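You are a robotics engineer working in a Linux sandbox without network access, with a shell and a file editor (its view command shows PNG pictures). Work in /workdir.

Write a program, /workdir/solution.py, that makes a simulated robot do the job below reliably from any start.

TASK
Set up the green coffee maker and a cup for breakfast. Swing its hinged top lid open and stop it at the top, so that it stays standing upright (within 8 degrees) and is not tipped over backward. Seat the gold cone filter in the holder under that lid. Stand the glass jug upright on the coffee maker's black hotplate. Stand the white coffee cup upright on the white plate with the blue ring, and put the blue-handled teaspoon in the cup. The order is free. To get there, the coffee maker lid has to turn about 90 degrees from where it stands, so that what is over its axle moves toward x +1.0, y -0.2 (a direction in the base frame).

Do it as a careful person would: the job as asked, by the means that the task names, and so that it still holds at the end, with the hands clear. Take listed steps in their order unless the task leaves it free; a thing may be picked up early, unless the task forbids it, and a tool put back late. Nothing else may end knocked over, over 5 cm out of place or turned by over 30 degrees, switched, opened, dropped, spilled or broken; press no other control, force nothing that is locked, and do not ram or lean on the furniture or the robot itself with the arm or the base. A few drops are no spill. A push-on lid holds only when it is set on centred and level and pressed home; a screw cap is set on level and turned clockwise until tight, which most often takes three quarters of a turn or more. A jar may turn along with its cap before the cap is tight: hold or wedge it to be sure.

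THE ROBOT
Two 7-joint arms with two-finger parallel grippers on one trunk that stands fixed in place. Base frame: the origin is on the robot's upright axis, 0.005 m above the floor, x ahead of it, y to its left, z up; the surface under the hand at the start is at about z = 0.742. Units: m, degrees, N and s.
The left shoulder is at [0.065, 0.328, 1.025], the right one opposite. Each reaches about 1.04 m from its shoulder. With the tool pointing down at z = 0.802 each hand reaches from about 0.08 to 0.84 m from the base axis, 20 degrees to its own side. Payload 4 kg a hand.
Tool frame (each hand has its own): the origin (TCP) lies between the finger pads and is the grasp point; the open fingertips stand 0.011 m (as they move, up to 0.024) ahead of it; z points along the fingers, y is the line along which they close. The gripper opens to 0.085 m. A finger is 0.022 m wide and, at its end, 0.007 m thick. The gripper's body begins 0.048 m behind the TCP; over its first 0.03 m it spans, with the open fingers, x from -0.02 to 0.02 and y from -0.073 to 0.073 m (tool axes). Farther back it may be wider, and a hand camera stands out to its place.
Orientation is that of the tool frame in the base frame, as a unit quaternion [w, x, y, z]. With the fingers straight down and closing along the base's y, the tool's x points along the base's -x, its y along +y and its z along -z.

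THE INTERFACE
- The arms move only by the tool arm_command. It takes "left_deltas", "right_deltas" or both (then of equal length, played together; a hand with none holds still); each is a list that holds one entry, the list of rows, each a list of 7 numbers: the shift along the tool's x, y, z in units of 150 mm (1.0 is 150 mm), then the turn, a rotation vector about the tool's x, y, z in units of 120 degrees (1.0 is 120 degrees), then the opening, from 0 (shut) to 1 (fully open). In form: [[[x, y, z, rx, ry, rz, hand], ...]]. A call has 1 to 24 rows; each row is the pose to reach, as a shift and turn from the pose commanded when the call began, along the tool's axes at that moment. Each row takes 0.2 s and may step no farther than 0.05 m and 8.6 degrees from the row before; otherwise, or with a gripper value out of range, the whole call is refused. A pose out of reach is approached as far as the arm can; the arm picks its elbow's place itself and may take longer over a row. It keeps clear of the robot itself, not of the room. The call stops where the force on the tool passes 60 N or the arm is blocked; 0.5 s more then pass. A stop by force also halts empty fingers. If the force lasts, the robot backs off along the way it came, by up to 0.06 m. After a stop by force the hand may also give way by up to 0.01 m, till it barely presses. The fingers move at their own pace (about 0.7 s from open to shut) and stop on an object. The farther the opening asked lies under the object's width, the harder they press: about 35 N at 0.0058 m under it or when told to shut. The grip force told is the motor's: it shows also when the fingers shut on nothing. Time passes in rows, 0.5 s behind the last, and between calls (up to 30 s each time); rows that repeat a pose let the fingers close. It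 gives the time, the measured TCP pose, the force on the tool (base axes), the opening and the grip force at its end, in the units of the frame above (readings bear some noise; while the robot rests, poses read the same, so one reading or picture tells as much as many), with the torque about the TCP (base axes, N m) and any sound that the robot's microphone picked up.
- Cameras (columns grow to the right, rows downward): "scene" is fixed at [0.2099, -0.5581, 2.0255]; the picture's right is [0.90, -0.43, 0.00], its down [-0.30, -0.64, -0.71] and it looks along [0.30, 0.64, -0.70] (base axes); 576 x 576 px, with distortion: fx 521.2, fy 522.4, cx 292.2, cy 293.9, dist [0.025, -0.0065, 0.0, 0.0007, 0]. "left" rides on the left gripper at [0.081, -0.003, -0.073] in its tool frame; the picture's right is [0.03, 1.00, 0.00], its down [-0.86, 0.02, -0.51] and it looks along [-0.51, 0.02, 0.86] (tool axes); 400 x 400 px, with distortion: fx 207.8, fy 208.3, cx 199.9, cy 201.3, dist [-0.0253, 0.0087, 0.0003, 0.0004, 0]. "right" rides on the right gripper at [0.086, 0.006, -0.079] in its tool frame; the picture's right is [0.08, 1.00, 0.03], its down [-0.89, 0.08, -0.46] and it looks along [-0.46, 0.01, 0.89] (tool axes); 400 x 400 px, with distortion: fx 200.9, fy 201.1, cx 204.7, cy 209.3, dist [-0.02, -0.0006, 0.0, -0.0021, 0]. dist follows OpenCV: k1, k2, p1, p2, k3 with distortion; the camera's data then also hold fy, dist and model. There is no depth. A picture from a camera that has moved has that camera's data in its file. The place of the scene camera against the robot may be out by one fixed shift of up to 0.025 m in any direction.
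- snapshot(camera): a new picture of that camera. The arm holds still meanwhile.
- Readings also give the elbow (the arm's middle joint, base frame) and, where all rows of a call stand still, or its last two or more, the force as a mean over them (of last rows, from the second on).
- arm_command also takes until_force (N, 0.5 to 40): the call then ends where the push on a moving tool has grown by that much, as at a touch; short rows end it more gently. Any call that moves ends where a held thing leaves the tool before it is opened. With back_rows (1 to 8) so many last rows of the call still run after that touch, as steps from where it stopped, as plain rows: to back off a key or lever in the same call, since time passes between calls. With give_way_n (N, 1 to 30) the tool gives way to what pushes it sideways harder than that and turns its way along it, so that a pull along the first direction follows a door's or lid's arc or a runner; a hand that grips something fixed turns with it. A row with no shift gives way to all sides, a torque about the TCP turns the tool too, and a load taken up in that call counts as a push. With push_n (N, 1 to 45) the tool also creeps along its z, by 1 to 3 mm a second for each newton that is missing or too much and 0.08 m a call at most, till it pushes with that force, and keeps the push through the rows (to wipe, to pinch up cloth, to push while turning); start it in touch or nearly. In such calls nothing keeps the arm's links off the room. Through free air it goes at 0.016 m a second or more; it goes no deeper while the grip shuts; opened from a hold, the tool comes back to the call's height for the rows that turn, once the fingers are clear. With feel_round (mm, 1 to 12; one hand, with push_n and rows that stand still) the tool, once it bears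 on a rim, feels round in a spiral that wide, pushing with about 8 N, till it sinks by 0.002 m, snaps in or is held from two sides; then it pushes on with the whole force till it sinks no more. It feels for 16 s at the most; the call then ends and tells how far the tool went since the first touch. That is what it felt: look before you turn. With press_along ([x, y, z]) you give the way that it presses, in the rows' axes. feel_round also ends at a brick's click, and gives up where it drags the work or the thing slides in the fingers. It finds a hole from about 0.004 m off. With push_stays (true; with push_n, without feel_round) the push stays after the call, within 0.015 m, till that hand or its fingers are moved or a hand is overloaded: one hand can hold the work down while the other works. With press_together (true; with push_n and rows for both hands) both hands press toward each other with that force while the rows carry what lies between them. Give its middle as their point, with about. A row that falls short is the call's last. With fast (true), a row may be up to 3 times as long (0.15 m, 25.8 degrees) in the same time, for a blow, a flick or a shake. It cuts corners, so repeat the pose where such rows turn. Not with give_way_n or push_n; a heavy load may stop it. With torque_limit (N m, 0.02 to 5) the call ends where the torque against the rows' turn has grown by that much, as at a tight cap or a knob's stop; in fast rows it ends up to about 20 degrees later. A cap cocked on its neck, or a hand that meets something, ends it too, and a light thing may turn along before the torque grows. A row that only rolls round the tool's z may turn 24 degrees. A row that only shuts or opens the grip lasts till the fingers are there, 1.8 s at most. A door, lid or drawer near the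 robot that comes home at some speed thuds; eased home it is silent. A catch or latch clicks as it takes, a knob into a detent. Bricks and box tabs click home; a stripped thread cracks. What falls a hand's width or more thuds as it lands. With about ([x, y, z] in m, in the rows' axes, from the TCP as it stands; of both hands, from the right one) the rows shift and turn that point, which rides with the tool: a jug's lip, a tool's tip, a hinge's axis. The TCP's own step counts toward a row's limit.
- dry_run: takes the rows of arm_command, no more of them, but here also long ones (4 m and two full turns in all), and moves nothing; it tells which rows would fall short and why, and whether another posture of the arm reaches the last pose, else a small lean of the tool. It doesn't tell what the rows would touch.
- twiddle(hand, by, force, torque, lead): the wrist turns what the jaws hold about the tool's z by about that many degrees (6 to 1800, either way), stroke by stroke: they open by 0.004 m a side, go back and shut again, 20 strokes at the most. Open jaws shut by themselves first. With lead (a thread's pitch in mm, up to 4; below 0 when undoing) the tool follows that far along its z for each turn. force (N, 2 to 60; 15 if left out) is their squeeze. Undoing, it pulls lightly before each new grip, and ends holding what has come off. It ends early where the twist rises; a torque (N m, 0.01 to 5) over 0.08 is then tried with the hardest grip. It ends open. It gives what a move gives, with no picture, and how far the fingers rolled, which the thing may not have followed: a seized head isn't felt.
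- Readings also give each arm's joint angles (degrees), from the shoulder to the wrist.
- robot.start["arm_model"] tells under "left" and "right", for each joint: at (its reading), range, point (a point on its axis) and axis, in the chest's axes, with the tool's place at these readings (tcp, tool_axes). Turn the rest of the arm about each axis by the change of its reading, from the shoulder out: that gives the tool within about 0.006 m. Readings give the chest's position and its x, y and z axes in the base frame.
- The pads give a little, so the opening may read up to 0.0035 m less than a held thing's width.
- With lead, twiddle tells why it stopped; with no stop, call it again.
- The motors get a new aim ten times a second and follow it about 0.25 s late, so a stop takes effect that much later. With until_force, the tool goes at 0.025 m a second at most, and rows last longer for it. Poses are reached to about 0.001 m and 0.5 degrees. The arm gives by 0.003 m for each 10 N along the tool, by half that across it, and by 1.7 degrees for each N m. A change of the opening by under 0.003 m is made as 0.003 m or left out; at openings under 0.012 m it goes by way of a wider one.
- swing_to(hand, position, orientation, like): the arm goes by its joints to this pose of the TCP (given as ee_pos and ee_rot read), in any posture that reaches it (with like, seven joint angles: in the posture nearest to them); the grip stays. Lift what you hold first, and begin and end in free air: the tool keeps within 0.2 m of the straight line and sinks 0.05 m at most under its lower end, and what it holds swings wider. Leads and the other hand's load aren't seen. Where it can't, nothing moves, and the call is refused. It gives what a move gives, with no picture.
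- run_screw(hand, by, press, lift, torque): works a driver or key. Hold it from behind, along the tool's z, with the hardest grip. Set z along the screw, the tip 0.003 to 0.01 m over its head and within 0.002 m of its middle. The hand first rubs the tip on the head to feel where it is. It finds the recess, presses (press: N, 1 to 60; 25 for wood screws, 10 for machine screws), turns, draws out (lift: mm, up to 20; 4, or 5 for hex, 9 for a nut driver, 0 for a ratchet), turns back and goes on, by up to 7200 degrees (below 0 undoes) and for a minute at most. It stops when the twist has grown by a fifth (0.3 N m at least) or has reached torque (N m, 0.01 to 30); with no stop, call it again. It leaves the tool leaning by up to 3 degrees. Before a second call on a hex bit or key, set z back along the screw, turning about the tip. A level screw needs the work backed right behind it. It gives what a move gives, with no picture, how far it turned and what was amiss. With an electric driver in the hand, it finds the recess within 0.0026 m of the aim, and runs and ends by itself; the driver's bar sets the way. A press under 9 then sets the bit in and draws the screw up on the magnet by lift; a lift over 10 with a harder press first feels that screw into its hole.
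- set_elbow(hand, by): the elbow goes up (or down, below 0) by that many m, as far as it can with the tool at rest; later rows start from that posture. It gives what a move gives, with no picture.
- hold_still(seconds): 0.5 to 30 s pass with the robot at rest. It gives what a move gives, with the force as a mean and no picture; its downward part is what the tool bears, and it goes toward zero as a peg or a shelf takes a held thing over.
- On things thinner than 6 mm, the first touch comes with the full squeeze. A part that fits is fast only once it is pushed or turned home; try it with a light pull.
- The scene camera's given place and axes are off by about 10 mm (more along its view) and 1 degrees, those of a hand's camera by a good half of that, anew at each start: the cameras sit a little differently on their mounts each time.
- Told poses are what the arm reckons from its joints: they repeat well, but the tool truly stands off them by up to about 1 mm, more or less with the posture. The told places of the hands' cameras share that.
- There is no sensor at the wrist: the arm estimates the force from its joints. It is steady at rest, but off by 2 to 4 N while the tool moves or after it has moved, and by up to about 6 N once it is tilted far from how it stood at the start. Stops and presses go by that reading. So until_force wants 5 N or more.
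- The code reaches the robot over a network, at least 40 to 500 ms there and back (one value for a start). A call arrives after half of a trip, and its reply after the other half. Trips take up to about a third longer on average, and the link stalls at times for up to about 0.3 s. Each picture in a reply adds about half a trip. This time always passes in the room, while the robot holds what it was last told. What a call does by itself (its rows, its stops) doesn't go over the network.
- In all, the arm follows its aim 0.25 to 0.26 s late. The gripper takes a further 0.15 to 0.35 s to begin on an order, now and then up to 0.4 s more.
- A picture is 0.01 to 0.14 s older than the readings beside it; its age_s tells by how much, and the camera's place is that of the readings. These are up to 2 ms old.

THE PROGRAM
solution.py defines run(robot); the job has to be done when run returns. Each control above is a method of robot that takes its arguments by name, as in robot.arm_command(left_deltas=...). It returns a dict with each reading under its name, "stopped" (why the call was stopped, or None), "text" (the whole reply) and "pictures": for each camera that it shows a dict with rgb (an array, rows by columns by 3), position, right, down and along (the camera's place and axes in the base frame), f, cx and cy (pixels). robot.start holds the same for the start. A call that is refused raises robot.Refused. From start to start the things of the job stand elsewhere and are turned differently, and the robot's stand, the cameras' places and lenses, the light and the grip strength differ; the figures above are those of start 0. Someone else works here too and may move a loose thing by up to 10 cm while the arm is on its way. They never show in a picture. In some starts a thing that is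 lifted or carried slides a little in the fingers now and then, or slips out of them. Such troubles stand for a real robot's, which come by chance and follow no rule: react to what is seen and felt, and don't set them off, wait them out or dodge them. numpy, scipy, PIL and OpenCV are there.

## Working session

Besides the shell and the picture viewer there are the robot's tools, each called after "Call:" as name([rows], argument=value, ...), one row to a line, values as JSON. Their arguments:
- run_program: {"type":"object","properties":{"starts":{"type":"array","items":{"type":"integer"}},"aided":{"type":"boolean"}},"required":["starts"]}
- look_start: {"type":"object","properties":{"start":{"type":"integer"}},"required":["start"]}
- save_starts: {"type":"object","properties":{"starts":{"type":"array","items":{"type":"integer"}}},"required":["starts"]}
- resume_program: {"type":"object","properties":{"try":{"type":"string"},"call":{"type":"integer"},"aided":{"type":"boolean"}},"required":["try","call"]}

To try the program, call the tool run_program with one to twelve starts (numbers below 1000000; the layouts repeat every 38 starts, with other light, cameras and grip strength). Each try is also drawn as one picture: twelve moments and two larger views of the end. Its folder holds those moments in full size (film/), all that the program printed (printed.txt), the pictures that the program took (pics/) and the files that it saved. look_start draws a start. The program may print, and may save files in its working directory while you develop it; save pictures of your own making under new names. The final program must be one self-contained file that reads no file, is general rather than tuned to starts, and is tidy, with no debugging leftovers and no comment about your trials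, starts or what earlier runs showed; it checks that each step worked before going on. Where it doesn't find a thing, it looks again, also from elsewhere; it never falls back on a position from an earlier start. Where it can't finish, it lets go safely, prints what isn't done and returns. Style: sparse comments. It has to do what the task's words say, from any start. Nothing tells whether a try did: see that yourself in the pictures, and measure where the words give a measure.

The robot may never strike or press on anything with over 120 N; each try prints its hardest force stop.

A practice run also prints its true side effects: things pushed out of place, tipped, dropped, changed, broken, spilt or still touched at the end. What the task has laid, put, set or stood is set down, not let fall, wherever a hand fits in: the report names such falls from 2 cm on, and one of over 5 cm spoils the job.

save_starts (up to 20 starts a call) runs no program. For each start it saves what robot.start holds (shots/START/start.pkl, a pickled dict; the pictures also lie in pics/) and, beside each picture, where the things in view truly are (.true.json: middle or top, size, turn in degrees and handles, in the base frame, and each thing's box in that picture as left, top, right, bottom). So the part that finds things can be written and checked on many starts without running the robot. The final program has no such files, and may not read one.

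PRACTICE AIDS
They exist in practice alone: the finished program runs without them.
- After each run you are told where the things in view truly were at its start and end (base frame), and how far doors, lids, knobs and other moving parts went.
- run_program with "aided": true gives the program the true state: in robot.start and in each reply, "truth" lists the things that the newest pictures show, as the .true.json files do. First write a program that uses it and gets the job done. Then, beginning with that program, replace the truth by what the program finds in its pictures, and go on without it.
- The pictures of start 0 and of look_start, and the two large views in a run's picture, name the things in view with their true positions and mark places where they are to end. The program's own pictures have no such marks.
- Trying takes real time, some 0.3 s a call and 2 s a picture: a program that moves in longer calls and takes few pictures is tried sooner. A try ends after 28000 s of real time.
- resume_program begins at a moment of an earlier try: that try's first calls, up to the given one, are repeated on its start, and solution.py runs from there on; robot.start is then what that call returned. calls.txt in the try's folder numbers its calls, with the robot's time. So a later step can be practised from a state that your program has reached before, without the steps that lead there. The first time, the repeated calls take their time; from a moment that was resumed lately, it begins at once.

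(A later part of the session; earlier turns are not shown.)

Call:
run_program(starts=[190000,190117,190234,190351,190468,190585,190702,190819,190936,191053,191170,191287])

```text
start 190000: the program ran to its end; ended at 415 s after 262 calls; force stops 0; side effects: none; picture: runs/029_start190000/film.png
truly, at the start (base frame, m): coffee maker lid middle [0.665, 0.072, 1.208], turned to -0.0 degrees (shut 0.0, open 100.0); coffee filter middle [0.38, -0.137, 0.949], turned 175.0 degrees; coffee jug middle [0.42, 0.251, 0.965], turned 145.0 degrees; coffee maker hotplate top [0.617, 0.08, 0.925], turned -99.0 degrees; coffee cup middle [0.679, -0.098, 0.921], turned 38.0 degrees; side plate middle [0.418, 0.052, 0.905], turned -79.0 degrees; teaspoon middle [0.597, -0.169, 0.899], turned 9.0 degrees; coffee cup1 top [0.668, -0.106, 0.899], turned 38.0 degrees; hob plus key middle [0.394, 0.421, 0.867], slid to -0.0 (shut 0.0, open 0.002); hob minus key middle [0.399, 0.471, 0.867], slid to -0.0 (shut 0.0, open 0.002); small front ring key middle [0.407, 0.56, 0.867], slid to -0.0 (shut 0.0, open 0.002); large back ring key middle [0.413, 0.622, 0.867], slid to -0.0 (shut 0.0, open 0.002); oven temperature dial middle [0.331, 0.463, 0.763], turned to 0.0 degrees (shut 0.0, open 300.0); tap spout middle [0.679, -0.537, 0.988], turned to 0.0 degrees (shut -20.0, open 75.0); coffee maker switch middle [0.53, 0.041, 0.911], turned to -10.0 degrees (shut -10.0, open 10.0); coffee maker middle [0.665, 0.072, 1.048], turned -99.0 degrees
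truly, at the end (base frame, m): coffee maker lid middle [0.797, 0.051, 1.339], turned to 90.0 degrees (shut 0.0, open 100.0); coffee filter middle [0.613, 0.079, 1.141], turned 179.0 degrees; coffee jug middle [0.6, 0.099, 0.995], turned 127.0 degrees; coffee maker hotplate top [0.617, 0.08, 0.925], turned -99.0 degrees; coffee cup middle [0.428, 0.06, 0.929], turned 39.0 degrees; side plate middle [0.418, 0.052, 0.905], turned -79.0 degrees; teaspoon middle [0.403, 0.03, 0.957], turned 60.0 degrees; coffee cup1 top [0.418, 0.052, 0.907], turned 39.0 degrees
truly, parts that move: coffee maker lid turns from 0 (shut) to 100 (open) degrees: -0 at the start, -0 to 90 on the way, 90 at the end; hob plus key slides from 0 (shut) to 2 (open) mm: -0 at the start, -0 to -0 on the way, -0 at the end; hob minus key slides from 0 (shut) to 2 (open) mm: -0 at the start, -0 to -0 on the way, -0 at the end; small front ring key slides from 0 (shut) to 2 (open) mm: -0 at the start, -0 to -0 on the way, -0 at the end; large back ring key slides from 0 (shut) to 2 (open) mm: -0 at the start, -0 to -0 on the way, -0 at the end; oven temperature dial turns from 0 (shut) to 300 (open) degrees: 0 at the start, 0 to 0 on the way, 0 at the end; tap spout turns from -20 (shut) to 75 (open) degrees: 0 at the start, 0 to 0 on the way, 0 at the end; coffee maker switch turns from -10 (shut) to 10 (open) degrees: -10 at the start, -10 to -10 on the way, -10 at the end
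jug: it has slipped out of the fingers
filter: it has slipped out of the fingers
All done.

start 190117: the program ran to its end; ended at 367 s after 227 calls; force stops 0; side effects: none; picture: runs/029_start190117/film.png
truly, at the start (base frame, m): coffee maker lid middle [0.71, 0.128, 1.211], turned to -0.0 degrees (shut 0.0, open 100.0); coffee filter middle [0.454, -0.135, 0.952], turned -86.0 degrees; coffee jug middle [0.426, 0.259, 0.968], turned 18.0 degrees; coffee maker hotplate top [0.661, 0.13, 0.928], turned -93.0 degrees; coffee cup middle [0.673, -0.113, 0.927], turned -75.0 degrees; side plate middle [0.452, 0.071, 0.909], turned -97.0 degrees; teaspoon middle [0.773, -0.112, 0.902], turned -70.0 degrees; coffee cup1 top [0.669, -0.099, 0.902], turned -75.0 degrees; hob plus key middle [0.405, 0.448, 0.87], slid to -0.0 (shut 0.0, open 0.002); hob minus key middle [0.404, 0.498, 0.87], slid to -0.0 (shut 0.0, open 0.002); small front ring key middle [0.403, 0.587, 0.87], slid to -0.0 (shut 0.0, open 0.002); coffee maker switch middle [0.578, 0.083, 0.914], turned to -10.0 degrees (shut -10.0, open 10.0); oven temperature dial middle [0.337, 0.483, 0.766], turned to 0.0 degrees (shut 0.0, open 300.0); large back ring key middle [0.402, 0.649, 0.87], slid to -0.0 (shut 0.0, open 0.002); coffee maker middle [0.709, 0.127, 1.051], turned -93.0 degrees
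truly, at the end (base frame, m): coffee maker lid middle [0.842, 0.12, 1.342], turned to 89.6 degrees (shut 0.0, open 100.0); coffee filter middle [0.658, 0.132, 1.144], turned -45.0 degrees; coffee jug middle [0.643, 0.149, 0.998], turned 133.0 degrees; coffee maker hotplate top [0.661, 0.13, 0.928], turned -93.0 degrees; coffee cup middle [0.453, 0.059, 0.936], turned -75.0 degrees; side plate middle [0.452, 0.071, 0.909], turned -97.0 degrees; teaspoon middle [0.423, 0.088, 0.967], turned -29.0 degrees; coffee cup1 top [0.45, 0.073, 0.911], turned -75.0 degrees; hob plus key middle [0.405, 0.448, 0.87], slid to -0.0 (shut 0.0, open 0.002); hob minus key middle [0.404, 0.498, 0.87], slid to -0.0 (shut 0.0, open 0.002)
truly, parts that move: coffee maker lid turns from 0 (shut) to 100 (open) degrees: -0 at the start, -0 to 89.6 on the way, 89.6 at the end; hob plus key slides from 0 (shut) to 2 (open) mm: -0 at the start, -0 to -0 on the way, -0 at the end; hob minus key slides from 0 (shut) to 2 (open) mm: -0 at the start, -0 to -0 on the way, -0 at the end; small front ring key slides from 0 (shut) to 2 (open) mm: -0 at the start, -0 to -0 on the way, -0 at the end; coffee maker switch turns from -10 (shut) to 10 (open) degrees: -10 at the start, -10 to -10 on the way, -10 at the end; oven temperature dial turns from 0 (shut) to 300 (open) degrees: 0 at the start, 0 to 0 on the way, 0 at the end; large back ring key slides from 0 (shut) to 2 (open) mm: -0 at the start, -0 to -0 on the way, -0 at the end; tap spout turns from -20 (shut) to 75 (open) degrees: 0 at the start, 0 to 0 on the way, 0 at the end
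All done.

start 190234: the program ran to its end; ended at 304 s after 172 calls; force stops 0; side effects: none; picture: runs/029_start190234/film.png
truly, at the start (base frame, m): coffee maker lid middle [0.66, 0.133, 1.206], turned to -0.0 degrees (shut 0.0, open 100.0); coffee filter middle [0.494, -0.111, 0.946], turned 180.0 degrees; coffee jug middle [0.354, 0.239, 0.962], turned 90.0 degrees; coffee maker hotplate top [0.611, 0.131, 0.922], turned -88.0 degrees; coffee cup middle [0.741, -0.047, 0.922], turned 113.0 degrees; side plate middle [0.409, 0.05, 0.904], turned -94.0 degrees; teaspoon middle [0.615, -0.037, 0.897], turned 62.0 degrees; coffee cup1 top [0.747, -0.061, 0.897], turned 113.0 degrees; hob plus key middle [0.325, 0.421, 0.865], slid to -0.0 (shut 0.0, open 0.002); hob minus key middle [0.319, 0.47, 0.865], slid to -0.0 (shut 0.0, open 0.002); small front ring key middle [0.309, 0.559, 0.865], slid to -0.0 (shut 0.0, open 0.002); coffee maker switch middle [0.533, 0.075, 0.908], turned to -10.0 degrees (shut -10.0, open 10.0); large back ring key middle [0.302, 0.62, 0.865], slid to -0.0 (shut 0.0, open 0.002); coffee maker middle [0.66, 0.133, 1.045], turned -88.0 degrees; oven temperature dial middle [0.254, 0.449, 0.761], turned to 0.0 degrees (shut 0.0, open 300.0); small back ring key middle [0.295, 0.682, 0.865], slid to -0.0 (shut 0.0, open 0.002)
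truly, at the end (base frame, m): coffee maker lid middle [0.792, 0.138, 1.336], turned to 89.7 degrees (shut 0.0, open 100.0); coffee filter middle [0.61, 0.132, 1.138], turned -180.0 degrees; coffee jug middle [0.597, 0.15, 0.992], turned 123.0 degrees; coffee maker hotplate top [0.611, 0.131, 0.922], turned -88.0 degrees; coffee cup middle [0.403, 0.065, 0.931], turned 112.0 degrees; side plate middle [0.409, 0.05, 0.904], turned -94.0 degrees; teaspoon middle [0.43, 0.028, 0.963], turned 131.0 degrees; coffee cup1 top [0.409, 0.051, 0.906], turned 112.0 degrees; hob plus key middle [0.325, 0.421, 0.865], slid to -0.0 (shut 0.0, open 0.002); hob minus key middle [0.319, 0.47, 0.865], slid to -0.0 (shut 0.0, open 0.002); small front ring key middle [0.309, 0.559, 0.865], slid to -0.0 (shut 0.0, open 0.002)
truly, parts that move: coffee maker lid turns from 0 (shut) to 100 (open) degrees: -0 at the start, -0 to 89.7 on the way, 89.7 at the end; hob plus key slides from 0 (shut) to 2 (open) mm: -0 at the start, -0 to -0 on the way, -0 at the end; hob minus key slides from 0 (shut) to 2 (open) mm: -0 at the start, -0 to -0 on the way, -0 at the end; small front ring key slides from 0 (shut) to 2 (open) mm: -0 at the start, -0 to -0 on the way, -0 at the end; coffee maker switch turns from -10 (shut) to 10 (open) degrees: -10 at the start, -10 to -10 on the way, -10 at the end; large back ring key slides from 0 (shut) to 2 (open) mm: -0 at the start, -0 to -0 on the way, -0 at the end; oven temperature dial turns from 0 (shut) to 300 (open) degrees: 0 at the start, 0 to 0 on the way, 0 at the end; small back ring key slides from 0 (shut) to 2 (open) mm: -0 at the start, -0 to -0 on the way, -0 at the end
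All done.

start 190351: the program ran to its end; ended at 297 s after 201 calls; force stops 0; side effects: none; picture: runs/029_start190351/film.png
truly, at the start (base frame, m): coffee maker lid middle [0.669, 0.104, 1.22], turned to -0.0 degrees (shut 0.0, open 100.0); coffee filter middle [0.434, -0.117, 0.961], turned -102.0 degrees; coffee jug middle [0.427, 0.244, 0.976], turned 14.0 degrees; coffee maker hotplate top [0.62, 0.106, 0.937], turned -93.0 degrees; coffee cup middle [0.678, -0.051, 0.934], turned 102.0 degrees; side plate middle [0.414, 0.063, 0.917], turned -100.0 degrees; teaspoon middle [0.629, -0.18, 0.911], turned -170.0 degrees; coffee cup1 top [0.68, -0.064, 0.911], turned 102.0 degrees; hob plus key middle [0.359, 0.42, 0.879], slid to -0.0 (shut 0.0, open 0.002); hob minus key middle [0.358, 0.47, 0.879], slid to -0.0 (shut 0.0, open 0.002); small front ring key middle [0.356, 0.559, 0.879], slid to -0.0 (shut 0.0, open 0.002); large back ring key middle [0.355, 0.621, 0.879], slid to -0.0 (shut 0.0, open 0.002); coffee maker switch middle [0.537, 0.058, 0.922], turned to -10.0 degrees (shut -10.0, open 10.0); oven temperature dial middle [0.291, 0.455, 0.775], turned to 0.0 degrees (shut 0.0, open 300.0); coffee maker middle [0.668, 0.104, 1.059], turned -93.0 degrees; washing-up liquid cap middle [0.759, -0.149, 1.089], turned -120.0 degrees
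truly, at the end (base frame, m): coffee maker lid middle [0.801, 0.098, 1.351], turned to 89.8 degrees (shut 0.0, open 100.0); coffee filter middle [0.618, 0.109, 1.153], turned -105.0 degrees; coffee jug middle [0.602, 0.125, 1.006], turned 133.0 degrees; coffee maker hotplate top [0.62, 0.106, 0.937], turned -93.0 degrees; coffee cup middle [0.411, 0.075, 0.942], turned 103.0 degrees; side plate middle [0.414, 0.063, 0.917], turned -100.0 degrees; teaspoon middle [0.422, 0.089, 0.971], turned -99.0 degrees; coffee cup1 top [0.414, 0.062, 0.919], turned 103.0 degrees; hob plus key middle [0.359, 0.42, 0.879], slid to -0.0 (shut 0.0, open 0.002); hob minus key middle [0.358, 0.47, 0.879], slid to -0.0 (shut 0.0, open 0.002)
truly, parts that move: coffee maker lid turns from 0 (shut) to 100 (open) degrees: -0 at the start, -0 to 89.8 on the way, 89.8 at the end; hob plus key slides from 0 (shut) to 2 (open) mm: -0 at the start, -0 to -0 on the way, -0 at the end; hob minus key slides from 0 (shut) to 2 (open) mm: -0 at the start, -0 to -0 on the way, -0 at the end; small front ring key slides from 0 (shut) to 2 (open) mm: -0 at the start, -0 to -0 on the way, -0 at the end; large back ring key slides from 0 (shut) to 2 (open) mm: -0 at the start, -0 to -0 on the way, -0 at the end; coffee maker switch turns from -10 (shut) to 10 (open) degrees: -10 at the start, -10 to -10 on the way, -10 at the end; oven temperature dial turns from 0 (shut) to 300 (open) degrees: 0 at the start, 0 to 0 on the way, 0 at the end; tap spout turns from -20 (shut) to 75 (open) degrees: 0 at the start, 0 to 0 on the way, 0 at the end
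All done.

start 190468: the program ran to its end; ended at 275 s after 173 calls; force stops 0; side effects: none; picture: runs/029_start190468/film.png
truly, at the start (base frame, m): coffee maker lid middle [0.659, 0.107, 1.219], turned to -0.0 degrees (shut 0.0, open 100.0); coffee filter middle [0.481, -0.122, 0.959], turned -76.0 degrees; coffee jug middle [0.357, 0.276, 0.975], turned 103.0 degrees; coffee maker hotplate top [0.61, 0.111, 0.935], turned -95.0 degrees; coffee cup middle [0.621, -0.051, 0.932], turned -85.0 degrees; side plate middle [0.4, 0.055, 0.916], turned -94.0 degrees; teaspoon middle [0.613, -0.172, 0.909], turned -14.0 degrees; coffee cup1 top [0.62, -0.038, 0.909], turned -85.0 degrees; hob plus key middle [0.362, 0.435, 0.878], slid to -0.0 (shut 0.0, open 0.002); hob minus key middle [0.363, 0.485, 0.878], slid to -0.0 (shut 0.0, open 0.002); small front ring key middle [0.364, 0.574, 0.878], slid to -0.0 (shut 0.0, open 0.002); coffee maker switch middle [0.526, 0.066, 0.921], turned to -10.0 degrees (shut -10.0, open 10.0); oven temperature dial middle [0.295, 0.472, 0.774], turned to 0.0 degrees (shut 0.0, open 300.0); tap spout middle [0.719, -0.499, 0.998], turned to 0.0 degrees (shut -20.0, open 75.0); coffee maker middle [0.658, 0.107, 1.058], turned -95.0 degrees; washing-up liquid cap middle [0.776, -0.17, 1.088], turned -117.0 degrees
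truly, at the end (base frame, m): coffee maker lid middle [0.791, 0.096, 1.349], turned to 89.7 degrees (shut 0.0, open 100.0); coffee filter middle [0.608, 0.111, 1.151], turned -45.0 degrees; coffee jug middle [0.598, 0.133, 1.005], turned 116.0 degrees; coffee maker hotplate top [0.61, 0.111, 0.935], turned -95.0 degrees; coffee cup middle [0.401, 0.042, 0.94], turned -85.0 degrees; side plate middle [0.4, 0.055, 0.916], turned -94.0 degrees; teaspoon middle [0.376, 0.07, 0.968], turned -31.0 degrees; coffee cup1 top [0.4, 0.055, 0.917], turned -85.0 degrees; hob plus key middle [0.362, 0.435, 0.878], slid to -0.0 (shut 0.0, open 0.002); hob minus key middle [0.363, 0.485, 0.878], slid to -0.0 (shut 0.0, open 0.002); small front ring key middle [0.364, 0.574, 0.878], slid to -0.0 (shut 0.0, open 0.002)
truly, parts that move: coffee maker lid turns from 0 (shut) to 100 (open) degrees: -0 at the start, -0 to 89.7 on the way, 89.7 at the end; hob plus key slides from 0 (shut) to 2 (open) mm: -0 at the start, -0 to -0 on the way, -0 at the end; hob minus key slides from 0 (shut) to 2 (open) mm: -0 at the start, -0 to -0 on the way, -0 at the end; small front ring key slides from 0 (shut) to 2 (open) mm: -0 at the start, -0 to -0 on the way, -0 at the end; coffee maker switch turns from -10 (shut) to 10 (open) degrees: -10 at the start, -10 to -10 on the way, -10 at the end; oven temperature dial turns from 0 (shut) to 300 (open) degrees: 0 at the start, 0 to 0 on the way, 0 at the end; tap spout turns from -20 (shut) to 75 (open) degrees: 0 at the start, 0 to 0 on the way, 0 at the end; large back ring key slides from 0 (shut) to 2 (open) mm: -0 at the start, -0 to -0 on the way, -0 at the end
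All done.

start 190585: the program ran to its end; ended at 355 s after 209 calls; force stops 0; side effects: none; picture: runs/029_start190585/film.png
truly, at the start (base frame, m): coffee maker lid middle [0.675, 0.019, 1.213], turned to -0.0 degrees (shut 0.0, open 100.0); coffee filter middle [0.429, -0.193, 0.954], turned 71.0 degrees; coffee jug middle [0.448, 0.17, 0.969], turned -2.0 degrees; coffee maker hotplate top [0.626, 0.027, 0.93], turned -99.0 degrees; coffee cup middle [0.612, -0.132, 0.926], turned -85.0 degrees; side plate middle [0.398, -0.012, 0.91], turned 178.0 degrees; teaspoon middle [0.653, -0.222, 0.903], turned 12.0 degrees; hob plus key middle [0.406, 0.37, 0.872], slid to -0.0 (shut 0.0, open 0.002); hob minus key middle [0.41, 0.42, 0.872], slid to -0.0 (shut 0.0, open 0.002); small front ring key middle [0.419, 0.508, 0.872], slid to -0.0 (shut 0.0, open 0.002); large back ring key middle [0.425, 0.57, 0.872], slid to -0.0 (shut 0.0, open 0.002); oven temperature dial middle [0.342, 0.412, 0.768], turned to 0.0 degrees (shut 0.0, open 300.0); small back ring key middle [0.431, 0.632, 0.872], slid to -0.0 (shut 0.0, open 0.002); coffee maker switch middle [0.539, -0.011, 0.915], turned to -10.0 degrees (shut -10.0, open 10.0); tap spout middle [0.686, -0.589, 0.992], turned to 0.0 degrees (shut -20.0, open 75.0); large front ring key middle [0.437, 0.694, 0.872], slid to -0.0 (shut 0.0, open 0.002)
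truly, at the end (base frame, m): coffee maker lid middle [0.805, -0.003, 1.343], turned to 89.7 degrees (shut 0.0, open 100.0); coffee filter middle [0.626, 0.028, 1.146], turned 45.0 degrees; coffee jug middle [0.617, 0.052, 0.999], turned 111.0 degrees; coffee maker hotplate top [0.626, 0.027, 0.93], turned -99.0 degrees; coffee cup middle [0.4, -0.024, 0.934], turned -85.0 degrees; side plate middle [0.398, -0.012, 0.91], turned 178.0 degrees; teaspoon middle [0.375, 0.003, 0.962], turned -31.0 degrees; coffee cup1 top [0.399, -0.011, 0.911], turned -85.0 degrees; hob plus key middle [0.406, 0.37, 0.872], slid to -0.0 (shut 0.0, open 0.002)
truly, parts that move: coffee maker lid turns from 0 (shut) to 100 (open) degrees: -0 at the start, -0 to 89.7 on the way, 89.7 at the end; hob plus key slides from 0 (shut) to 2 (open) mm: -0 at the start, -0 to -0 on the way, -0 at the end; hob minus key slides from 0 (shut) to 2 (open) mm: -0 at the start, -0 to -0 on the way, -0 at the end; small front ring key slides from 0 (shut) to 2 (open) mm: -0 at the start, -0 to -0 on the way, -0 at the end; large back ring key slides from 0 (shut) to 2 (open) mm: -0 at the start, -0 to -0 on the way, -0 at the end; oven temperature dial turns from 0 (shut) to 300 (open) degrees: 0 at the start, 0 to 0 on the way, 0 at the end; small back ring key slides from 0 (shut) to 2 (open) mm: -0 at the start, -0 to -0 on the way, -0 at the end; coffee maker switch turns from -10 (shut) to 10 (open) degrees: -10 at the start, -10 to -10 on the way, -10 at the end
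jug: the jug has been moved
All done.

start 190702: the program ran to its end; ended at 300 s after 201 calls; force stops 0; side effects: none; picture: runs/029_start190702/film.png
truly, at the start (base frame, m): coffee maker lid middle [0.639, 0.175, 1.208], turned to -0.0 degrees (shut 0.0, open 100.0); coffee filter middle [0.46, -0.087, 0.948], turned -58.0 degrees; coffee jug middle [0.4, 0.278, 0.964], turned -15.0 degrees; coffee maker hotplate top [0.59, 0.175, 0.924], turned -89.0 degrees; coffee cup middle [0.727, 0.023, 0.923], turned -90.0 degrees; side plate middle [0.393, 0.108, 0.905], turned -96.0 degrees; teaspoon middle [0.663, -0.1, 0.9], turned 34.0 degrees; hob plus key middle [0.312, 0.473, 0.866], slid to -0.0 (shut 0.0, open 0.002); hob minus key middle [0.308, 0.523, 0.866], slid to -0.0 (shut 0.0, open 0.002); coffee maker switch middle [0.511, 0.122, 0.91], turned to -10.0 degrees (shut -10.0, open 10.0); coffee maker middle [0.639, 0.175, 1.047], turned -89.0 degrees; small front ring key middle [0.301, 0.612, 0.866], slid to -0.0 (shut 0.0, open 0.002); tap spout middle [0.758, -0.422, 0.987], turned to 0.0 degrees (shut -20.0, open 75.0); oven temperature dial middle [0.242, 0.503, 0.762], turned to 0.0 degrees (shut 0.0, open 300.0); large back ring key middle [0.296, 0.673, 0.866], slid to -0.0 (shut 0.0, open 0.002); utensil drawer middle [0.515, 0.114, 0.767], slid to 0.0 (shut 0.0, open 0.384)
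truly, at the end (base frame, m): coffee maker lid middle [0.772, 0.177, 1.338], turned to 89.8 degrees (shut 0.0, open 100.0); coffee filter middle [0.588, 0.174, 1.14], turned -29.0 degrees; coffee jug middle [0.57, 0.192, 0.994], turned 137.0 degrees; coffee maker hotplate top [0.59, 0.175, 0.924], turned -89.0 degrees; coffee cup middle [0.392, 0.093, 0.932], turned -90.0 degrees; side plate middle [0.393, 0.108, 0.905], turned -96.0 degrees; teaspoon middle [0.365, 0.122, 0.963], turned -32.0 degrees; coffee cup1 top [0.392, 0.107, 0.907], turned -90.0 degrees; hob plus key middle [0.312, 0.473, 0.866], slid to -0.0 (shut 0.0, open 0.002); hob minus key middle [0.308, 0.523, 0.866], slid to -0.0 (shut 0.0, open 0.002)
truly, parts that move: coffee maker lid turns from 0 (shut) to 100 (open) degrees: -0 at the start, -0 to 89.8 on the way, 89.8 at the end; hob plus key slides from 0 (shut) to 2 (open) mm: -0 at the start, -0 to -0 on the way, -0 at the end; hob minus key slides from 0 (shut) to 2 (open) mm: -0 at the start, -0 to -0 on the way, -0 at the end; coffee maker switch turns from -10 (shut) to 10 (open) degrees: -10 at the start, -10 to -10 on the way, -10 at the end; small front ring key slides from 0 (shut) to 2 (open) mm: -0 at the start, -0 to -0 on the way, -0 at the end; tap spout turns from -20 (shut) to 75 (open) degrees: 0 at the start, 0 to 0 on the way, 0 at the end; oven temperature dial turns from 0 (shut) to 300 (open) degrees: 0 at the start, 0 to 0 on the way, 0 at the end; large back ring key slides from 0 (shut) to 2 (open) mm: -0 at the start, -0 to -0 on the way, -0 at the end
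All done.

start 190819: the program ran to its end; ended at 373 s after 202 calls; force stops 0; side effects: none; picture: runs/029_start190819/film.png
truly, at the start (base frame, m): coffee maker lid middle [0.707, 0.056, 1.204], turned to -0.0 degrees (shut 0.0, open 100.0); coffee filter middle [0.459, -0.156, 0.945], turned 175.0 degrees; coffee jug middle [0.44, 0.225, 0.961], turned -85.0 degrees; coffee maker hotplate top [0.659, 0.064, 0.921], turned -101.0 degrees; coffee cup middle [0.735, -0.115, 0.919], turned -48.0 degrees; side plate middle [0.466, 0.024, 0.902], turned -104.0 degrees; teaspoon middle [0.577, -0.158, 0.895], turned -81.0 degrees; coffee cup1 top [0.726, -0.104, 0.895], turned -48.0 degrees; hob plus key middle [0.444, 0.411, 0.863], slid to -0.0 (shut 0.0, open 0.002); hob minus key middle [0.45, 0.461, 0.863], slid to -0.0 (shut 0.0, open 0.002); small front ring key middle [0.46, 0.549, 0.863], slid to -0.0 (shut 0.0, open 0.002); oven temperature dial middle [0.382, 0.455, 0.759], turned to 0.0 degrees (shut 0.0, open 300.0); large back ring key middle [0.467, 0.611, 0.863], slid to -0.0 (shut 0.0, open 0.002); tap spout middle [0.707, -0.553, 0.984], turned to 0.0 degrees (shut -20.0, open 75.0); coffee maker switch middle [0.571, 0.028, 0.907], turned to -10.0 degrees (shut -10.0, open 10.0); small back ring key middle [0.474, 0.672, 0.863], slid to -0.0 (shut 0.0, open 0.002)
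truly, at the end (base frame, m): coffee maker lid middle [0.837, 0.031, 1.335], turned to 89.7 degrees (shut 0.0, open 100.0); coffee filter middle [0.663, 0.064, 1.137], turned 164.0 degrees; coffee jug middle [0.643, 0.046, 0.991], turned -130.0 degrees; coffee maker hotplate top [0.659, 0.064, 0.921], turned -101.0 degrees; coffee cup middle [0.475, 0.013, 0.928], turned -54.0 degrees; side plate middle [0.466, 0.024, 0.902], turned -104.0 degrees; teaspoon middle [0.459, 0.053, 0.958], turned -71.0 degrees; coffee cup1 top [0.467, 0.024, 0.904], turned -54.0 degrees; hob plus key middle [0.444, 0.411, 0.863], slid to -0.0 (shut 0.0, open 0.002); hob minus key middle [0.45, 0.461, 0.863], slid to -0.0 (shut 0.0, open 0.002)
truly, parts that move: coffee maker lid turns from 0 (shut) to 100 (open) degrees: -0 at the start, -0 to 89.7 on the way, 89.7 at the end; hob plus key slides from 0 (shut) to 2 (open) mm: -0 at the start, -0 to -0 on the way, -0 at the end; hob minus key slides from 0 (shut) to 2 (open) mm: -0 at the start, -0 to -0 on the way, -0 at the end; small front ring key slides from 0 (shut) to 2 (open) mm: -0 at the start, -0 to -0 on the way, -0 at the end; oven temperature dial turns from 0 (shut) to 300 (open) degrees: 0 at the start, 0 to 0 on the way, 0 at the end; large back ring key slides from 0 (shut) to 2 (open) mm: -0 at the start, -0 to -0 on the way, -0 at the end; tap spout turns from -20 (shut) to 75 (open) degrees: 0 at the start, 0 to 0 on the way, 0 at the end; coffee maker switch turns from -10 (shut) to 10 (open) degrees: -10 at the start, -10 to -10 on the way, -10 at the end
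filter: it has slipped out of the fingers
All done.

start 190936: the program ran to its end; ended at 401 s after 234 calls; force stops 0; side effects: coffee cup1 tipped; picture: runs/029_start190936/film.png
truly, at the start (base frame, m): coffee maker lid middle [0.693, 0.053, 1.21], turned to -0.0 degrees (shut 0.0, open 100.0); coffee filter middle [0.402, -0.192, 0.951], turned 173.0 degrees; coffee jug middle [0.415, 0.189, 0.966], turned 26.0 degrees; coffee maker hotplate top [0.644, 0.057, 0.927], turned -96.0 degrees; coffee cup middle [0.615, -0.104, 0.926], turned -47.0 degrees; side plate middle [0.441, -0.006, 0.908], turned -90.0 degrees; teaspoon middle [0.712, -0.121, 0.901], turned -59.0 degrees; coffee cup1 top [0.605, -0.094, 0.901], turned -47.0 degrees; hob plus key middle [0.4, 0.384, 0.869], slid to -0.0 (shut 0.0, open 0.002); hob minus key middle [0.402, 0.434, 0.869], slid to -0.0 (shut 0.0, open 0.002); small front ring key middle [0.404, 0.523, 0.869], slid to -0.0 (shut 0.0, open 0.002); large back ring key middle [0.405, 0.585, 0.869], slid to -0.0 (shut 0.0, open 0.002); oven temperature dial middle [0.334, 0.422, 0.765], turned to 0.0 degrees (shut 0.0, open 300.0); small back ring key middle [0.407, 0.647, 0.869], slid to -0.0 (shut 0.0, open 0.002); coffee maker switch middle [0.559, 0.013, 0.912], turned to -10.0 degrees (shut -10.0, open 10.0)
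truly, at the end (base frame, m): coffee maker lid middle [0.825, 0.04, 1.341], turned to 89.9 degrees (shut 0.0, open 100.0); coffee filter middle [0.647, 0.06, 1.143], turned -150.0 degrees; coffee jug middle [0.633, 0.081, 0.997], turned 115.0 degrees; coffee maker hotplate top [0.644, 0.057, 0.927], turned -96.0 degrees; coffee cup middle [0.574, -0.067, 0.921], turned -74.0 degrees; side plate middle [0.441, -0.006, 0.908], turned -91.0 degrees; teaspoon middle [0.712, -0.121, 0.901], turned -59.0 degrees; coffee cup1 top [0.548, -0.056, 0.917], turned -74.0 degrees; hob plus key middle [0.4, 0.384, 0.869], slid to -0.0 (shut 0.0, open 0.002); hob minus key middle [0.402, 0.434, 0.869], slid to -0.0 (shut 0.0, open 0.002); small front ring key middle [0.404, 0.523, 0.869], slid to -0.0 (shut 0.0, open 0.002)
truly, parts that move: coffee maker lid turns from 0 (shut) to 100 (open) degrees: -0 at the start, -0 to 89.9 on the way, 89.9 at the end; hob plus key slides from 0 (shut) to 2 (open) mm: -0 at the start, -0 to -0 on the way, -0 at the end; hob minus key slides from 0 (shut) to 2 (open) mm: -0 at the start, -0 to -0 on the way, -0 at the end; small front ring key slides from 0 (shut) to 2 (open) mm: -0 at the start, -0 to -0 on the way, -0 at the end; large back ring key slides from 0 (shut) to 2 (open) mm: -0 at the start, -0 to -0 on the way, -0 at the end; oven temperature dial turns from 0 (shut) to 300 (open) degrees: 0 at the start, 0 to 0 on the way, 0 at the end; small back ring key slides from 0 (shut) to 2 (open) mm: -0 at the start, -0 to -0 on the way, -0 at the end; coffee maker switch turns from -10 (shut) to 10 (open) degrees: -10 at the start, -10 to -10 on the way, -10 at the end
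cup: it has slipped out of the fingers
cup: the cup is not made out
cup: it is no longer as it was
cup: no hand can take it from where it is
cup: no hand can take it from where it is
Not done: the cup is to stand on the plate; the spoon is to be in the cup

start 191053: the program ran to its end; ended at 335 s after 176 calls; force stops 0; side effects: none; picture: runs/029_start191053/film.png
truly, at the start (base frame, m): coffee maker lid middle [0.68, 0.09, 1.205], turned to -0.0 degrees (shut 0.0, open 100.0); coffee filter middle [0.413, -0.124, 0.945], turned -107.0 degrees; coffee jug middle [0.454, 0.258, 0.961], turned 101.0 degrees; coffee maker hotplate top [0.632, 0.098, 0.921], turned -100.0 degrees; coffee cup middle [0.709, -0.062, 0.919], turned 90.0 degrees; side plate middle [0.402, 0.062, 0.902], turned -85.0 degrees; teaspoon middle [0.612, -0.178, 0.895], turned 176.0 degrees; coffee cup1 top [0.709, -0.075, 0.895], turned 90.0 degrees; hob plus key middle [0.416, 0.444, 0.863], slid to -0.0 (shut 0.0, open 0.002); hob minus key middle [0.421, 0.494, 0.863], slid to -0.0 (shut 0.0, open 0.002); small front ring key middle [0.431, 0.582, 0.863], slid to -0.0 (shut 0.0, open 0.002); tap spout middle [0.682, -0.519, 0.984], turned to 0.0 degrees (shut -20.0, open 75.0); coffee maker switch middle [0.544, 0.061, 0.907], turned to -10.0 degrees (shut -10.0, open 10.0); oven temperature dial middle [0.353, 0.487, 0.759], turned to 0.0 degrees (shut 0.0, open 300.0); large back ring key middle [0.438, 0.644, 0.863], slid to -0.0 (shut 0.0, open 0.002); washing-up liquid cap middle [0.756, -0.167, 1.073], turned -51.0 degrees
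truly, at the end (base frame, m): coffee maker lid middle [0.81, 0.066, 1.335], turned to 89.6 degrees (shut 0.0, open 100.0); coffee filter middle [0.631, 0.1, 1.137], turned -105.0 degrees; coffee jug middle [0.618, 0.117, 0.991], turned 125.0 degrees; coffee maker hotplate top [0.632, 0.098, 0.921], turned -100.0 degrees; coffee cup middle [0.401, 0.077, 0.927], turned 91.0 degrees; side plate middle [0.402, 0.062, 0.902], turned -85.0 degrees; teaspoon middle [0.431, 0.063, 0.957], turned -179.0 degrees; coffee cup1 top [0.402, 0.063, 0.904], turned 91.0 degrees; hob plus key middle [0.416, 0.444, 0.863], slid to -0.0 (shut 0.0, open 0.002); hob minus key middle [0.421, 0.494, 0.863], slid to -0.0 (shut 0.0, open 0.002)
truly, parts that move: coffee maker lid turns from 0 (shut) to 100 (open) degrees: -0 at the start, -0 to 89.6 on the way, 89.6 at the end; hob plus key slides from 0 (shut) to 2 (open) mm: -0 at the start, -0 to -0 on the way, -0 at the end; hob minus key slides from 0 (shut) to 2 (open) mm: -0 at the start, -0 to -0 on the way, -0 at the end; small front ring key slides from 0 (shut) to 2 (open) mm: -0 at the start, -0 to -0 on the way, -0 at the end; tap spout turns from -20 (shut) to 75 (open) degrees: 0 at the start, 0 to 0 on the way, 0 at the end; coffee maker switch turns from -10 (shut) to 10 (open) degrees: -10 at the start, -10 to -10 on the way, -10 at the end; oven temperature dial turns from 0 (shut) to 300 (open) degrees: 0 at the start, 0 to 0 on the way, 0 at the end; large back ring key slides from 0 (shut) to 2 (open) mm: -0 at the start, -0 to -0 on the way, -0 at the end
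All done.

start 191170: the program ran to its end; ended at 317 s after 183 calls; force stops 0; side effects: none; picture: runs/029_start191170/film.png
truly, at the start (base frame, m): coffee maker lid middle [0.671, 0.205, 1.215], turned to -0.0 degrees (shut 0.0, open 100.0); coffee filter middle [0.525, -0.055, 0.955], turned 83.0 degrees; coffee jug middle [0.409, 0.317, 0.971], turned -153.0 degrees; coffee maker hotplate top [0.622, 0.204, 0.931], turned -88.0 degrees; coffee cup middle [0.7, 0.03, 0.93], turned -50.0 degrees; side plate middle [0.425, 0.149, 0.913], turned -103.0 degrees; teaspoon middle [0.719, -0.064, 0.906], turned 14.0 degrees; coffee cup1 top [0.691, 0.041, 0.906], turned -50.0 degrees; hob plus key middle [0.338, 0.496, 0.873], slid to -0.0 (shut 0.0, open 0.002); coffee maker switch middle [0.543, 0.149, 0.917], turned to -10.0 degrees (shut -10.0, open 10.0); hob minus key middle [0.332, 0.546, 0.873], slid to -0.0 (shut 0.0, open 0.002); coffee maker middle [0.671, 0.205, 1.054], turned -88.0 degrees; small front ring key middle [0.323, 0.634, 0.873], slid to -0.0 (shut 0.0, open 0.002); oven temperature dial middle [0.267, 0.525, 0.769], turned to 0.0 degrees (shut 0.0, open 300.0); utensil drawer middle [0.548, 0.141, 0.774], slid to 0.0 (shut 0.0, open 0.384); large back ring key middle [0.317, 0.696, 0.873], slid to -0.0 (shut 0.0, open 0.002)
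truly, at the end (base frame, m): coffee maker lid middle [0.803, 0.21, 1.345], turned to 89.6 degrees (shut 0.0, open 100.0); coffee filter middle [0.62, 0.206, 1.147], turned 151.0 degrees; coffee jug middle [0.6, 0.19, 1.001], turned -147.0 degrees; coffee maker hotplate top [0.622, 0.204, 0.931], turned -88.0 degrees; coffee cup middle [0.434, 0.139, 0.939], turned -50.0 degrees; side plate middle [0.425, 0.149, 0.913], turned -103.0 degrees; teaspoon middle [0.409, 0.123, 0.971], turned 61.0 degrees; coffee cup1 top [0.425, 0.15, 0.914], turned -50.0 degrees
truly, parts that move: coffee maker lid turns from 0 (shut) to 100 (open) degrees: -0 at the start, -0 to 89.6 on the way, 89.6 at the end; hob plus key slides from 0 (shut) to 2 (open) mm: -0 at the start, -0 to -0 on the way, -0 at the end; coffee maker switch turns from -10 (shut) to 10 (open) degrees: -10 at the start, -10 to -10 on the way, -10 at the end; hob minus key slides from 0 (shut) to 2 (open) mm: -0 at the start, -0 to -0 on the way, -0 at the end; small front ring key slides from 0 (shut) to 2 (open) mm: -0 at the start, -0 to -0 on the way, -0 at the end; oven temperature dial turns from 0 (shut) to 300 (open) degrees: 0 at the start, 0 to 0 on the way, 0 at the end; utensil drawer slides from 0 (shut) to 384 (open) mm: 0 at the start, 0 to 0 on the way, 0 at the end; large back ring key slides from 0 (shut) to 2 (open) mm: -0 at the start, -0 to -0 on the way, -0 at the end
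filter: the filter has been moved
All done.

start 191287: the program ran to its end; ended at 415 s after 226 calls; force stops 0; side effects: none; picture: runs/029_start191287/film.png
truly, at the start (base frame, m): coffee maker lid middle [0.698, 0.102, 1.221], turned to -0.0 degrees (shut 0.0, open 100.0); coffee filter middle [0.425, -0.169, 0.962], turned 66.0 degrees; coffee jug middle [0.466, 0.219, 0.977], turned -8.0 degrees; coffee maker hotplate top [0.649, 0.101, 0.938], turned -90.0 degrees; coffee cup middle [0.691, -0.051, 0.937], turned -8.0 degrees; side plate middle [0.42, 0.043, 0.919], turned 9.0 degrees; teaspoon middle [0.645, -0.162, 0.912], turned -178.0 degrees; coffee cup1 top [0.676, -0.049, 0.912], turned -8.0 degrees; hob plus key middle [0.374, 0.403, 0.88], slid to -0.0 (shut 0.0, open 0.002); hob minus key middle [0.371, 0.453, 0.88], slid to -0.0 (shut 0.0, open 0.002); small front ring key middle [0.364, 0.542, 0.88], slid to -0.0 (shut 0.0, open 0.002); large back ring key middle [0.36, 0.603, 0.88], slid to -0.0 (shut 0.0, open 0.002); oven temperature dial middle [0.304, 0.434, 0.776], turned to 0.0 degrees (shut 0.0, open 300.0); coffee maker switch middle [0.569, 0.049, 0.923], turned to -10.0 degrees (shut -10.0, open 10.0); coffee maker middle [0.698, 0.101, 1.06], turned -90.0 degrees
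truly, at the end (base frame, m): coffee maker lid middle [0.831, 0.102, 1.352], turned to 90.1 degrees (shut 0.0, open 100.0); coffee filter middle [0.649, 0.103, 1.154], turned 61.0 degrees; coffee jug middle [0.632, 0.117, 1.007], turned 136.0 degrees; coffee maker hotplate top [0.649, 0.101, 0.938], turned -90.0 degrees; coffee cup middle [0.435, 0.039, 0.946], turned -9.0 degrees; side plate middle [0.42, 0.043, 0.919], turned 9.0 degrees; teaspoon middle [0.452, 0.042, 0.978], turned -171.0 degrees; coffee cup1 top [0.42, 0.041, 0.921], turned -9.0 degrees; hob plus key middle [0.374, 0.403, 0.88], slid to -0.0 (shut 0.0, open 0.002); hob minus key middle [0.371, 0.453, 0.88], slid to -0.0 (shut 0.0, open 0.002); small front ring key middle [0.364, 0.542, 0.88], slid to -0.0 (shut 0.0, open 0.002); large back ring key middle [0.36, 0.603, 0.88], slid to -0.0 (shut 0.0, open 0.002)
truly, parts that move: coffee maker lid turns from 0 (shut) to 100 (open) degrees: -0 at the start, -0 to 90.1 on the way, 90.1 at the end; hob plus key slides from 0 (shut) to 2 (open) mm: -0 at the start, -0 to -0 on the way, -0 at the end; hob minus key slides from 0 (shut) to 2 (open) mm: -0 at the start, -0 to -0 on the way, -0 at the end; small front ring key slides from 0 (shut) to 2 (open) mm: -0 at the start, -0 to -0 on the way, -0 at the end; large back ring key slides from 0 (shut) to 2 (open) mm: -0 at the start, -0 to -0 on the way, -0 at the end; oven temperature dial turns from 0 (shut) to 300 (open) degrees: 0 at the start, 0 to 0 on the way, 0 at the end; coffee maker switch turns from -10 (shut) to 10 (open) degrees: -10 at the start, -10 to -10 on the way, -10 at the end; tap spout turns from -20 (shut) to 75 (open) degrees: 0 at the start, 0 to 0 on the way, 0 at the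 end
spoon: the spoon has been moved
All done.
```

View /workdir/runs/029_start190936/film.png

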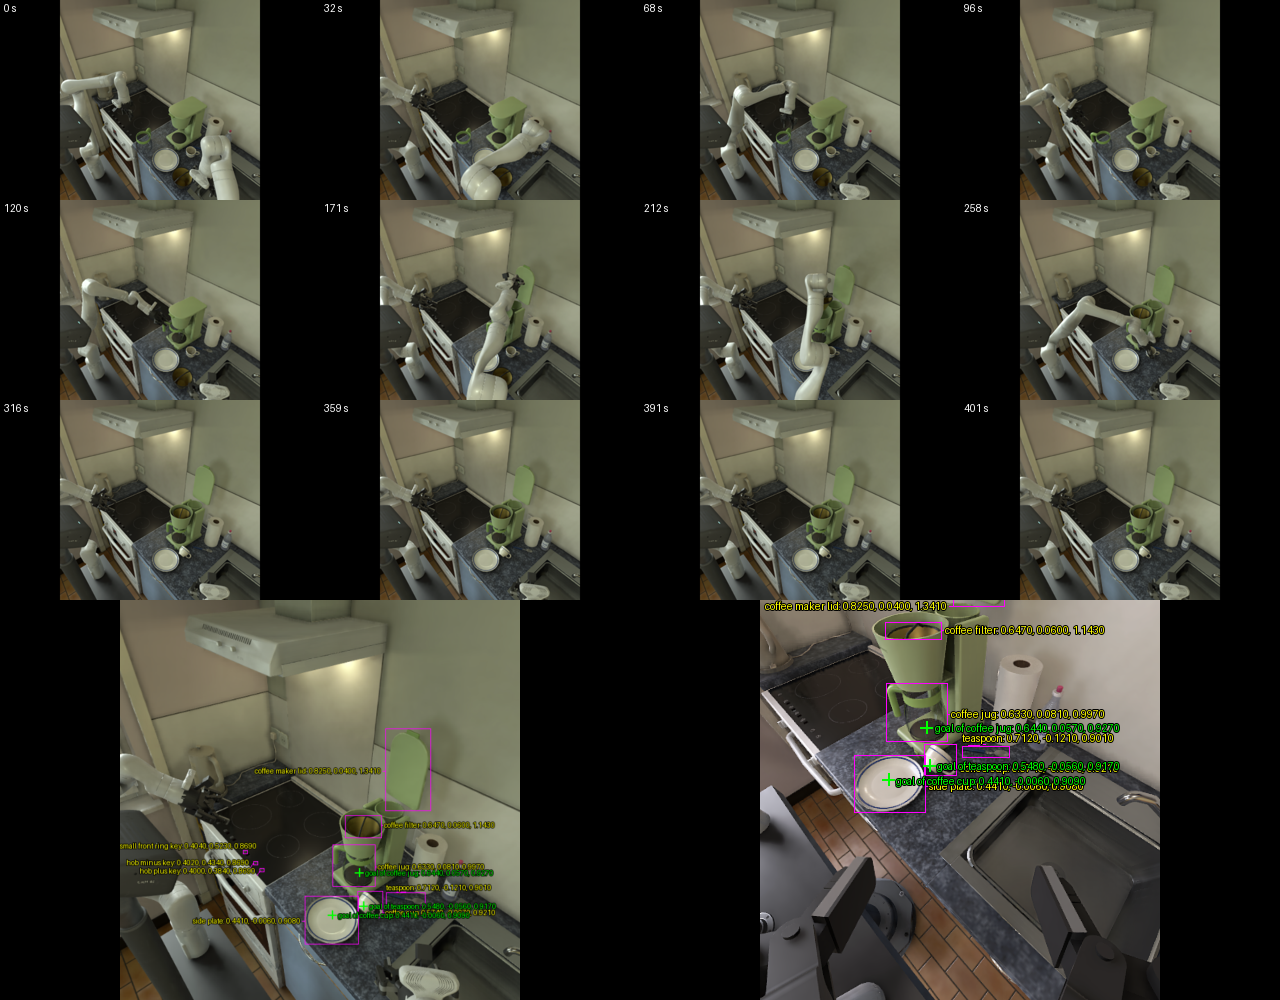

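```bash
cd /workdir/runs/029_start190936; ls . film; ls pics | grep png | wc -l; ls pics | grep png | tail -60 | tr '\n' ' '; sed -n 125,240p calls.txt | cut -c1-170
```

```text
.:
calls.txt
film
film.png
pics
printed.txt
solution.py

film:
00_0s.png
01_32s.png
02_68s.png
03_96s.png
04_120s.png
05_171s.png
06_212s.png
07_258s.png
08_316s.png
09_359s.png
10_391s.png
11_401s.png
107
131_left.png 132_right.png 133_scene.png 135_left.png 136_right.png 137_scene.png 143_left.png 144_right.png 145_scene.png 147_left.png 148_right.png 149_scene.png 160_left.png 161_right.png 162_scene.png 169_left.png 170_right.png 171_scene.png 173_left.png 174_right.png 175_scene.png 177_left.png 178_right.png 179_scene.png 188_left.png 189_right.png 190_scene.png 193_left.png 195_left.png 199_right.png 202_right.png 205_right.png 207_right.png 212_left.png 213_right.png 214_scene.png 217_left.png 219_left.png 224_right.png 227_right.png 230_right.png 234_right.png 237_left.png 238_right.png 239_scene.png 240_left.png 241_right.png 242_scene.png 247_left.png 248_right.png 249_scene.png 254_left.png 255_right.png 256_scene.png 257_left.png 258_right.png 259_scene.png 260_left.png 261_right.png 262_scene.png 125 211.0 s arm_command
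126 211.1 s snapshot
127 211.3 s snapshot
128 211.6 s snapshot
129 213.4 s arm_command
130 217.6 s arm_command
131 221.4 s arm_command
132 222.5 s arm_command
133 224.9 s arm_command
134 226.5 s arm_command
135 229.2 s arm_command
136 231.8 s arm_command
137 235.0 s swing_to
138 235.1 s snapshot
139 235.3 s snapshot
140 235.5 s snapshot
141 239.3 s arm_command
142 242.7 s swing_to
143 245.8 s swing_to
144 248.7 s swing_to
145 250.1 s swing_to
146 250.2 s snapshot
147 250.4 s snapshot
148 250.6 s snapshot
149 254.1 s arm_command
150 254.3 s snapshot
151 254.5 s snapshot
152 254.7 s snapshot
153 258.0 s arm_command
154 258.1 s snapshot
155 258.3 s snapshot
156 258.5 s snapshot
157 261.8 s arm_command
158 262.9 s arm_command
159 264.9 s arm_command
160 267.3 s arm_command
161 268.9 s arm_command
162 271.5 s swing_to
163 274.0 s swing_to
164 274.1 s snapshot
165 274.3 s snapshot
166 274.5 s snapshot
167 279.4 s swing_to
168 281.8 s swing_to
169 281.9 s snapshot
170 285.4 s swing_to
171 285.5 s snapshot
172 288.5 s swing_to
173 291.4 s swing_to
174 291.6 s snapshot
175 295.0 s swing_to
176 298.4 s swing_to
177 298.5 s snapshot
178 300.9 s swing_to
179 303.2 s swing_to
180 303.3 s snapshot
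181 306.5 s swing_to
182 306.6 s snapshot
183 309.5 s swing_to
184 312.3 s swing_to
185 315.0 s swing_to
186 315.2 s snapshot
187 315.4 s snapshot
188 315.6 s snapshot
189 324.1 s swing_to
190 326.4 s swing_to
191 326.6 s snapshot
192 329.5 s swing_to
193 329.6 s snapshot
194 332.6 s swing_to
195 334.9 s swing_to
196 337.3 s swing_to
197 337.4 s snapshot
198 339.9 s swing_to
199 342.0 s swing_to
200 342.2 s snapshot
201 344.8 s swing_to
202 347.2 s swing_to
203 347.4 s snapshot
204 349.5 s swing_to
205 351.5 s swing_to
206 351.7 s snapshot
207 355.1 s swing_to
208 358.4 s swing_to
209 358.6 s snapshot
210 358.8 s snapshot
211 359.0 s snapshot
212 365.2 s snapshot
213 365.4 s snapshot
214 365.6 s snapshot
215 372.8 s arm_command
216 375.4 s swing_to
217 377.5 s swing_to
218 379.8 s swing_to
219 379.9 s snapshot
220 380.1 s snapshot
221 380.3 s snapshot
222 384.4 s arm_command
223 386.2 s swing_to
224 388.3 s swing_to
225 390.4 s swing_to
226 390.5 s snapshot
227 390.7 s snapshot
228 390.9 s snapshot
229 395.9 s snapshot
230 396.1 s snapshot
231 396.4 s snapshot
232 400.5 s snapshot
233 400.7 s snapshot
234 400.9 s snapshot
```

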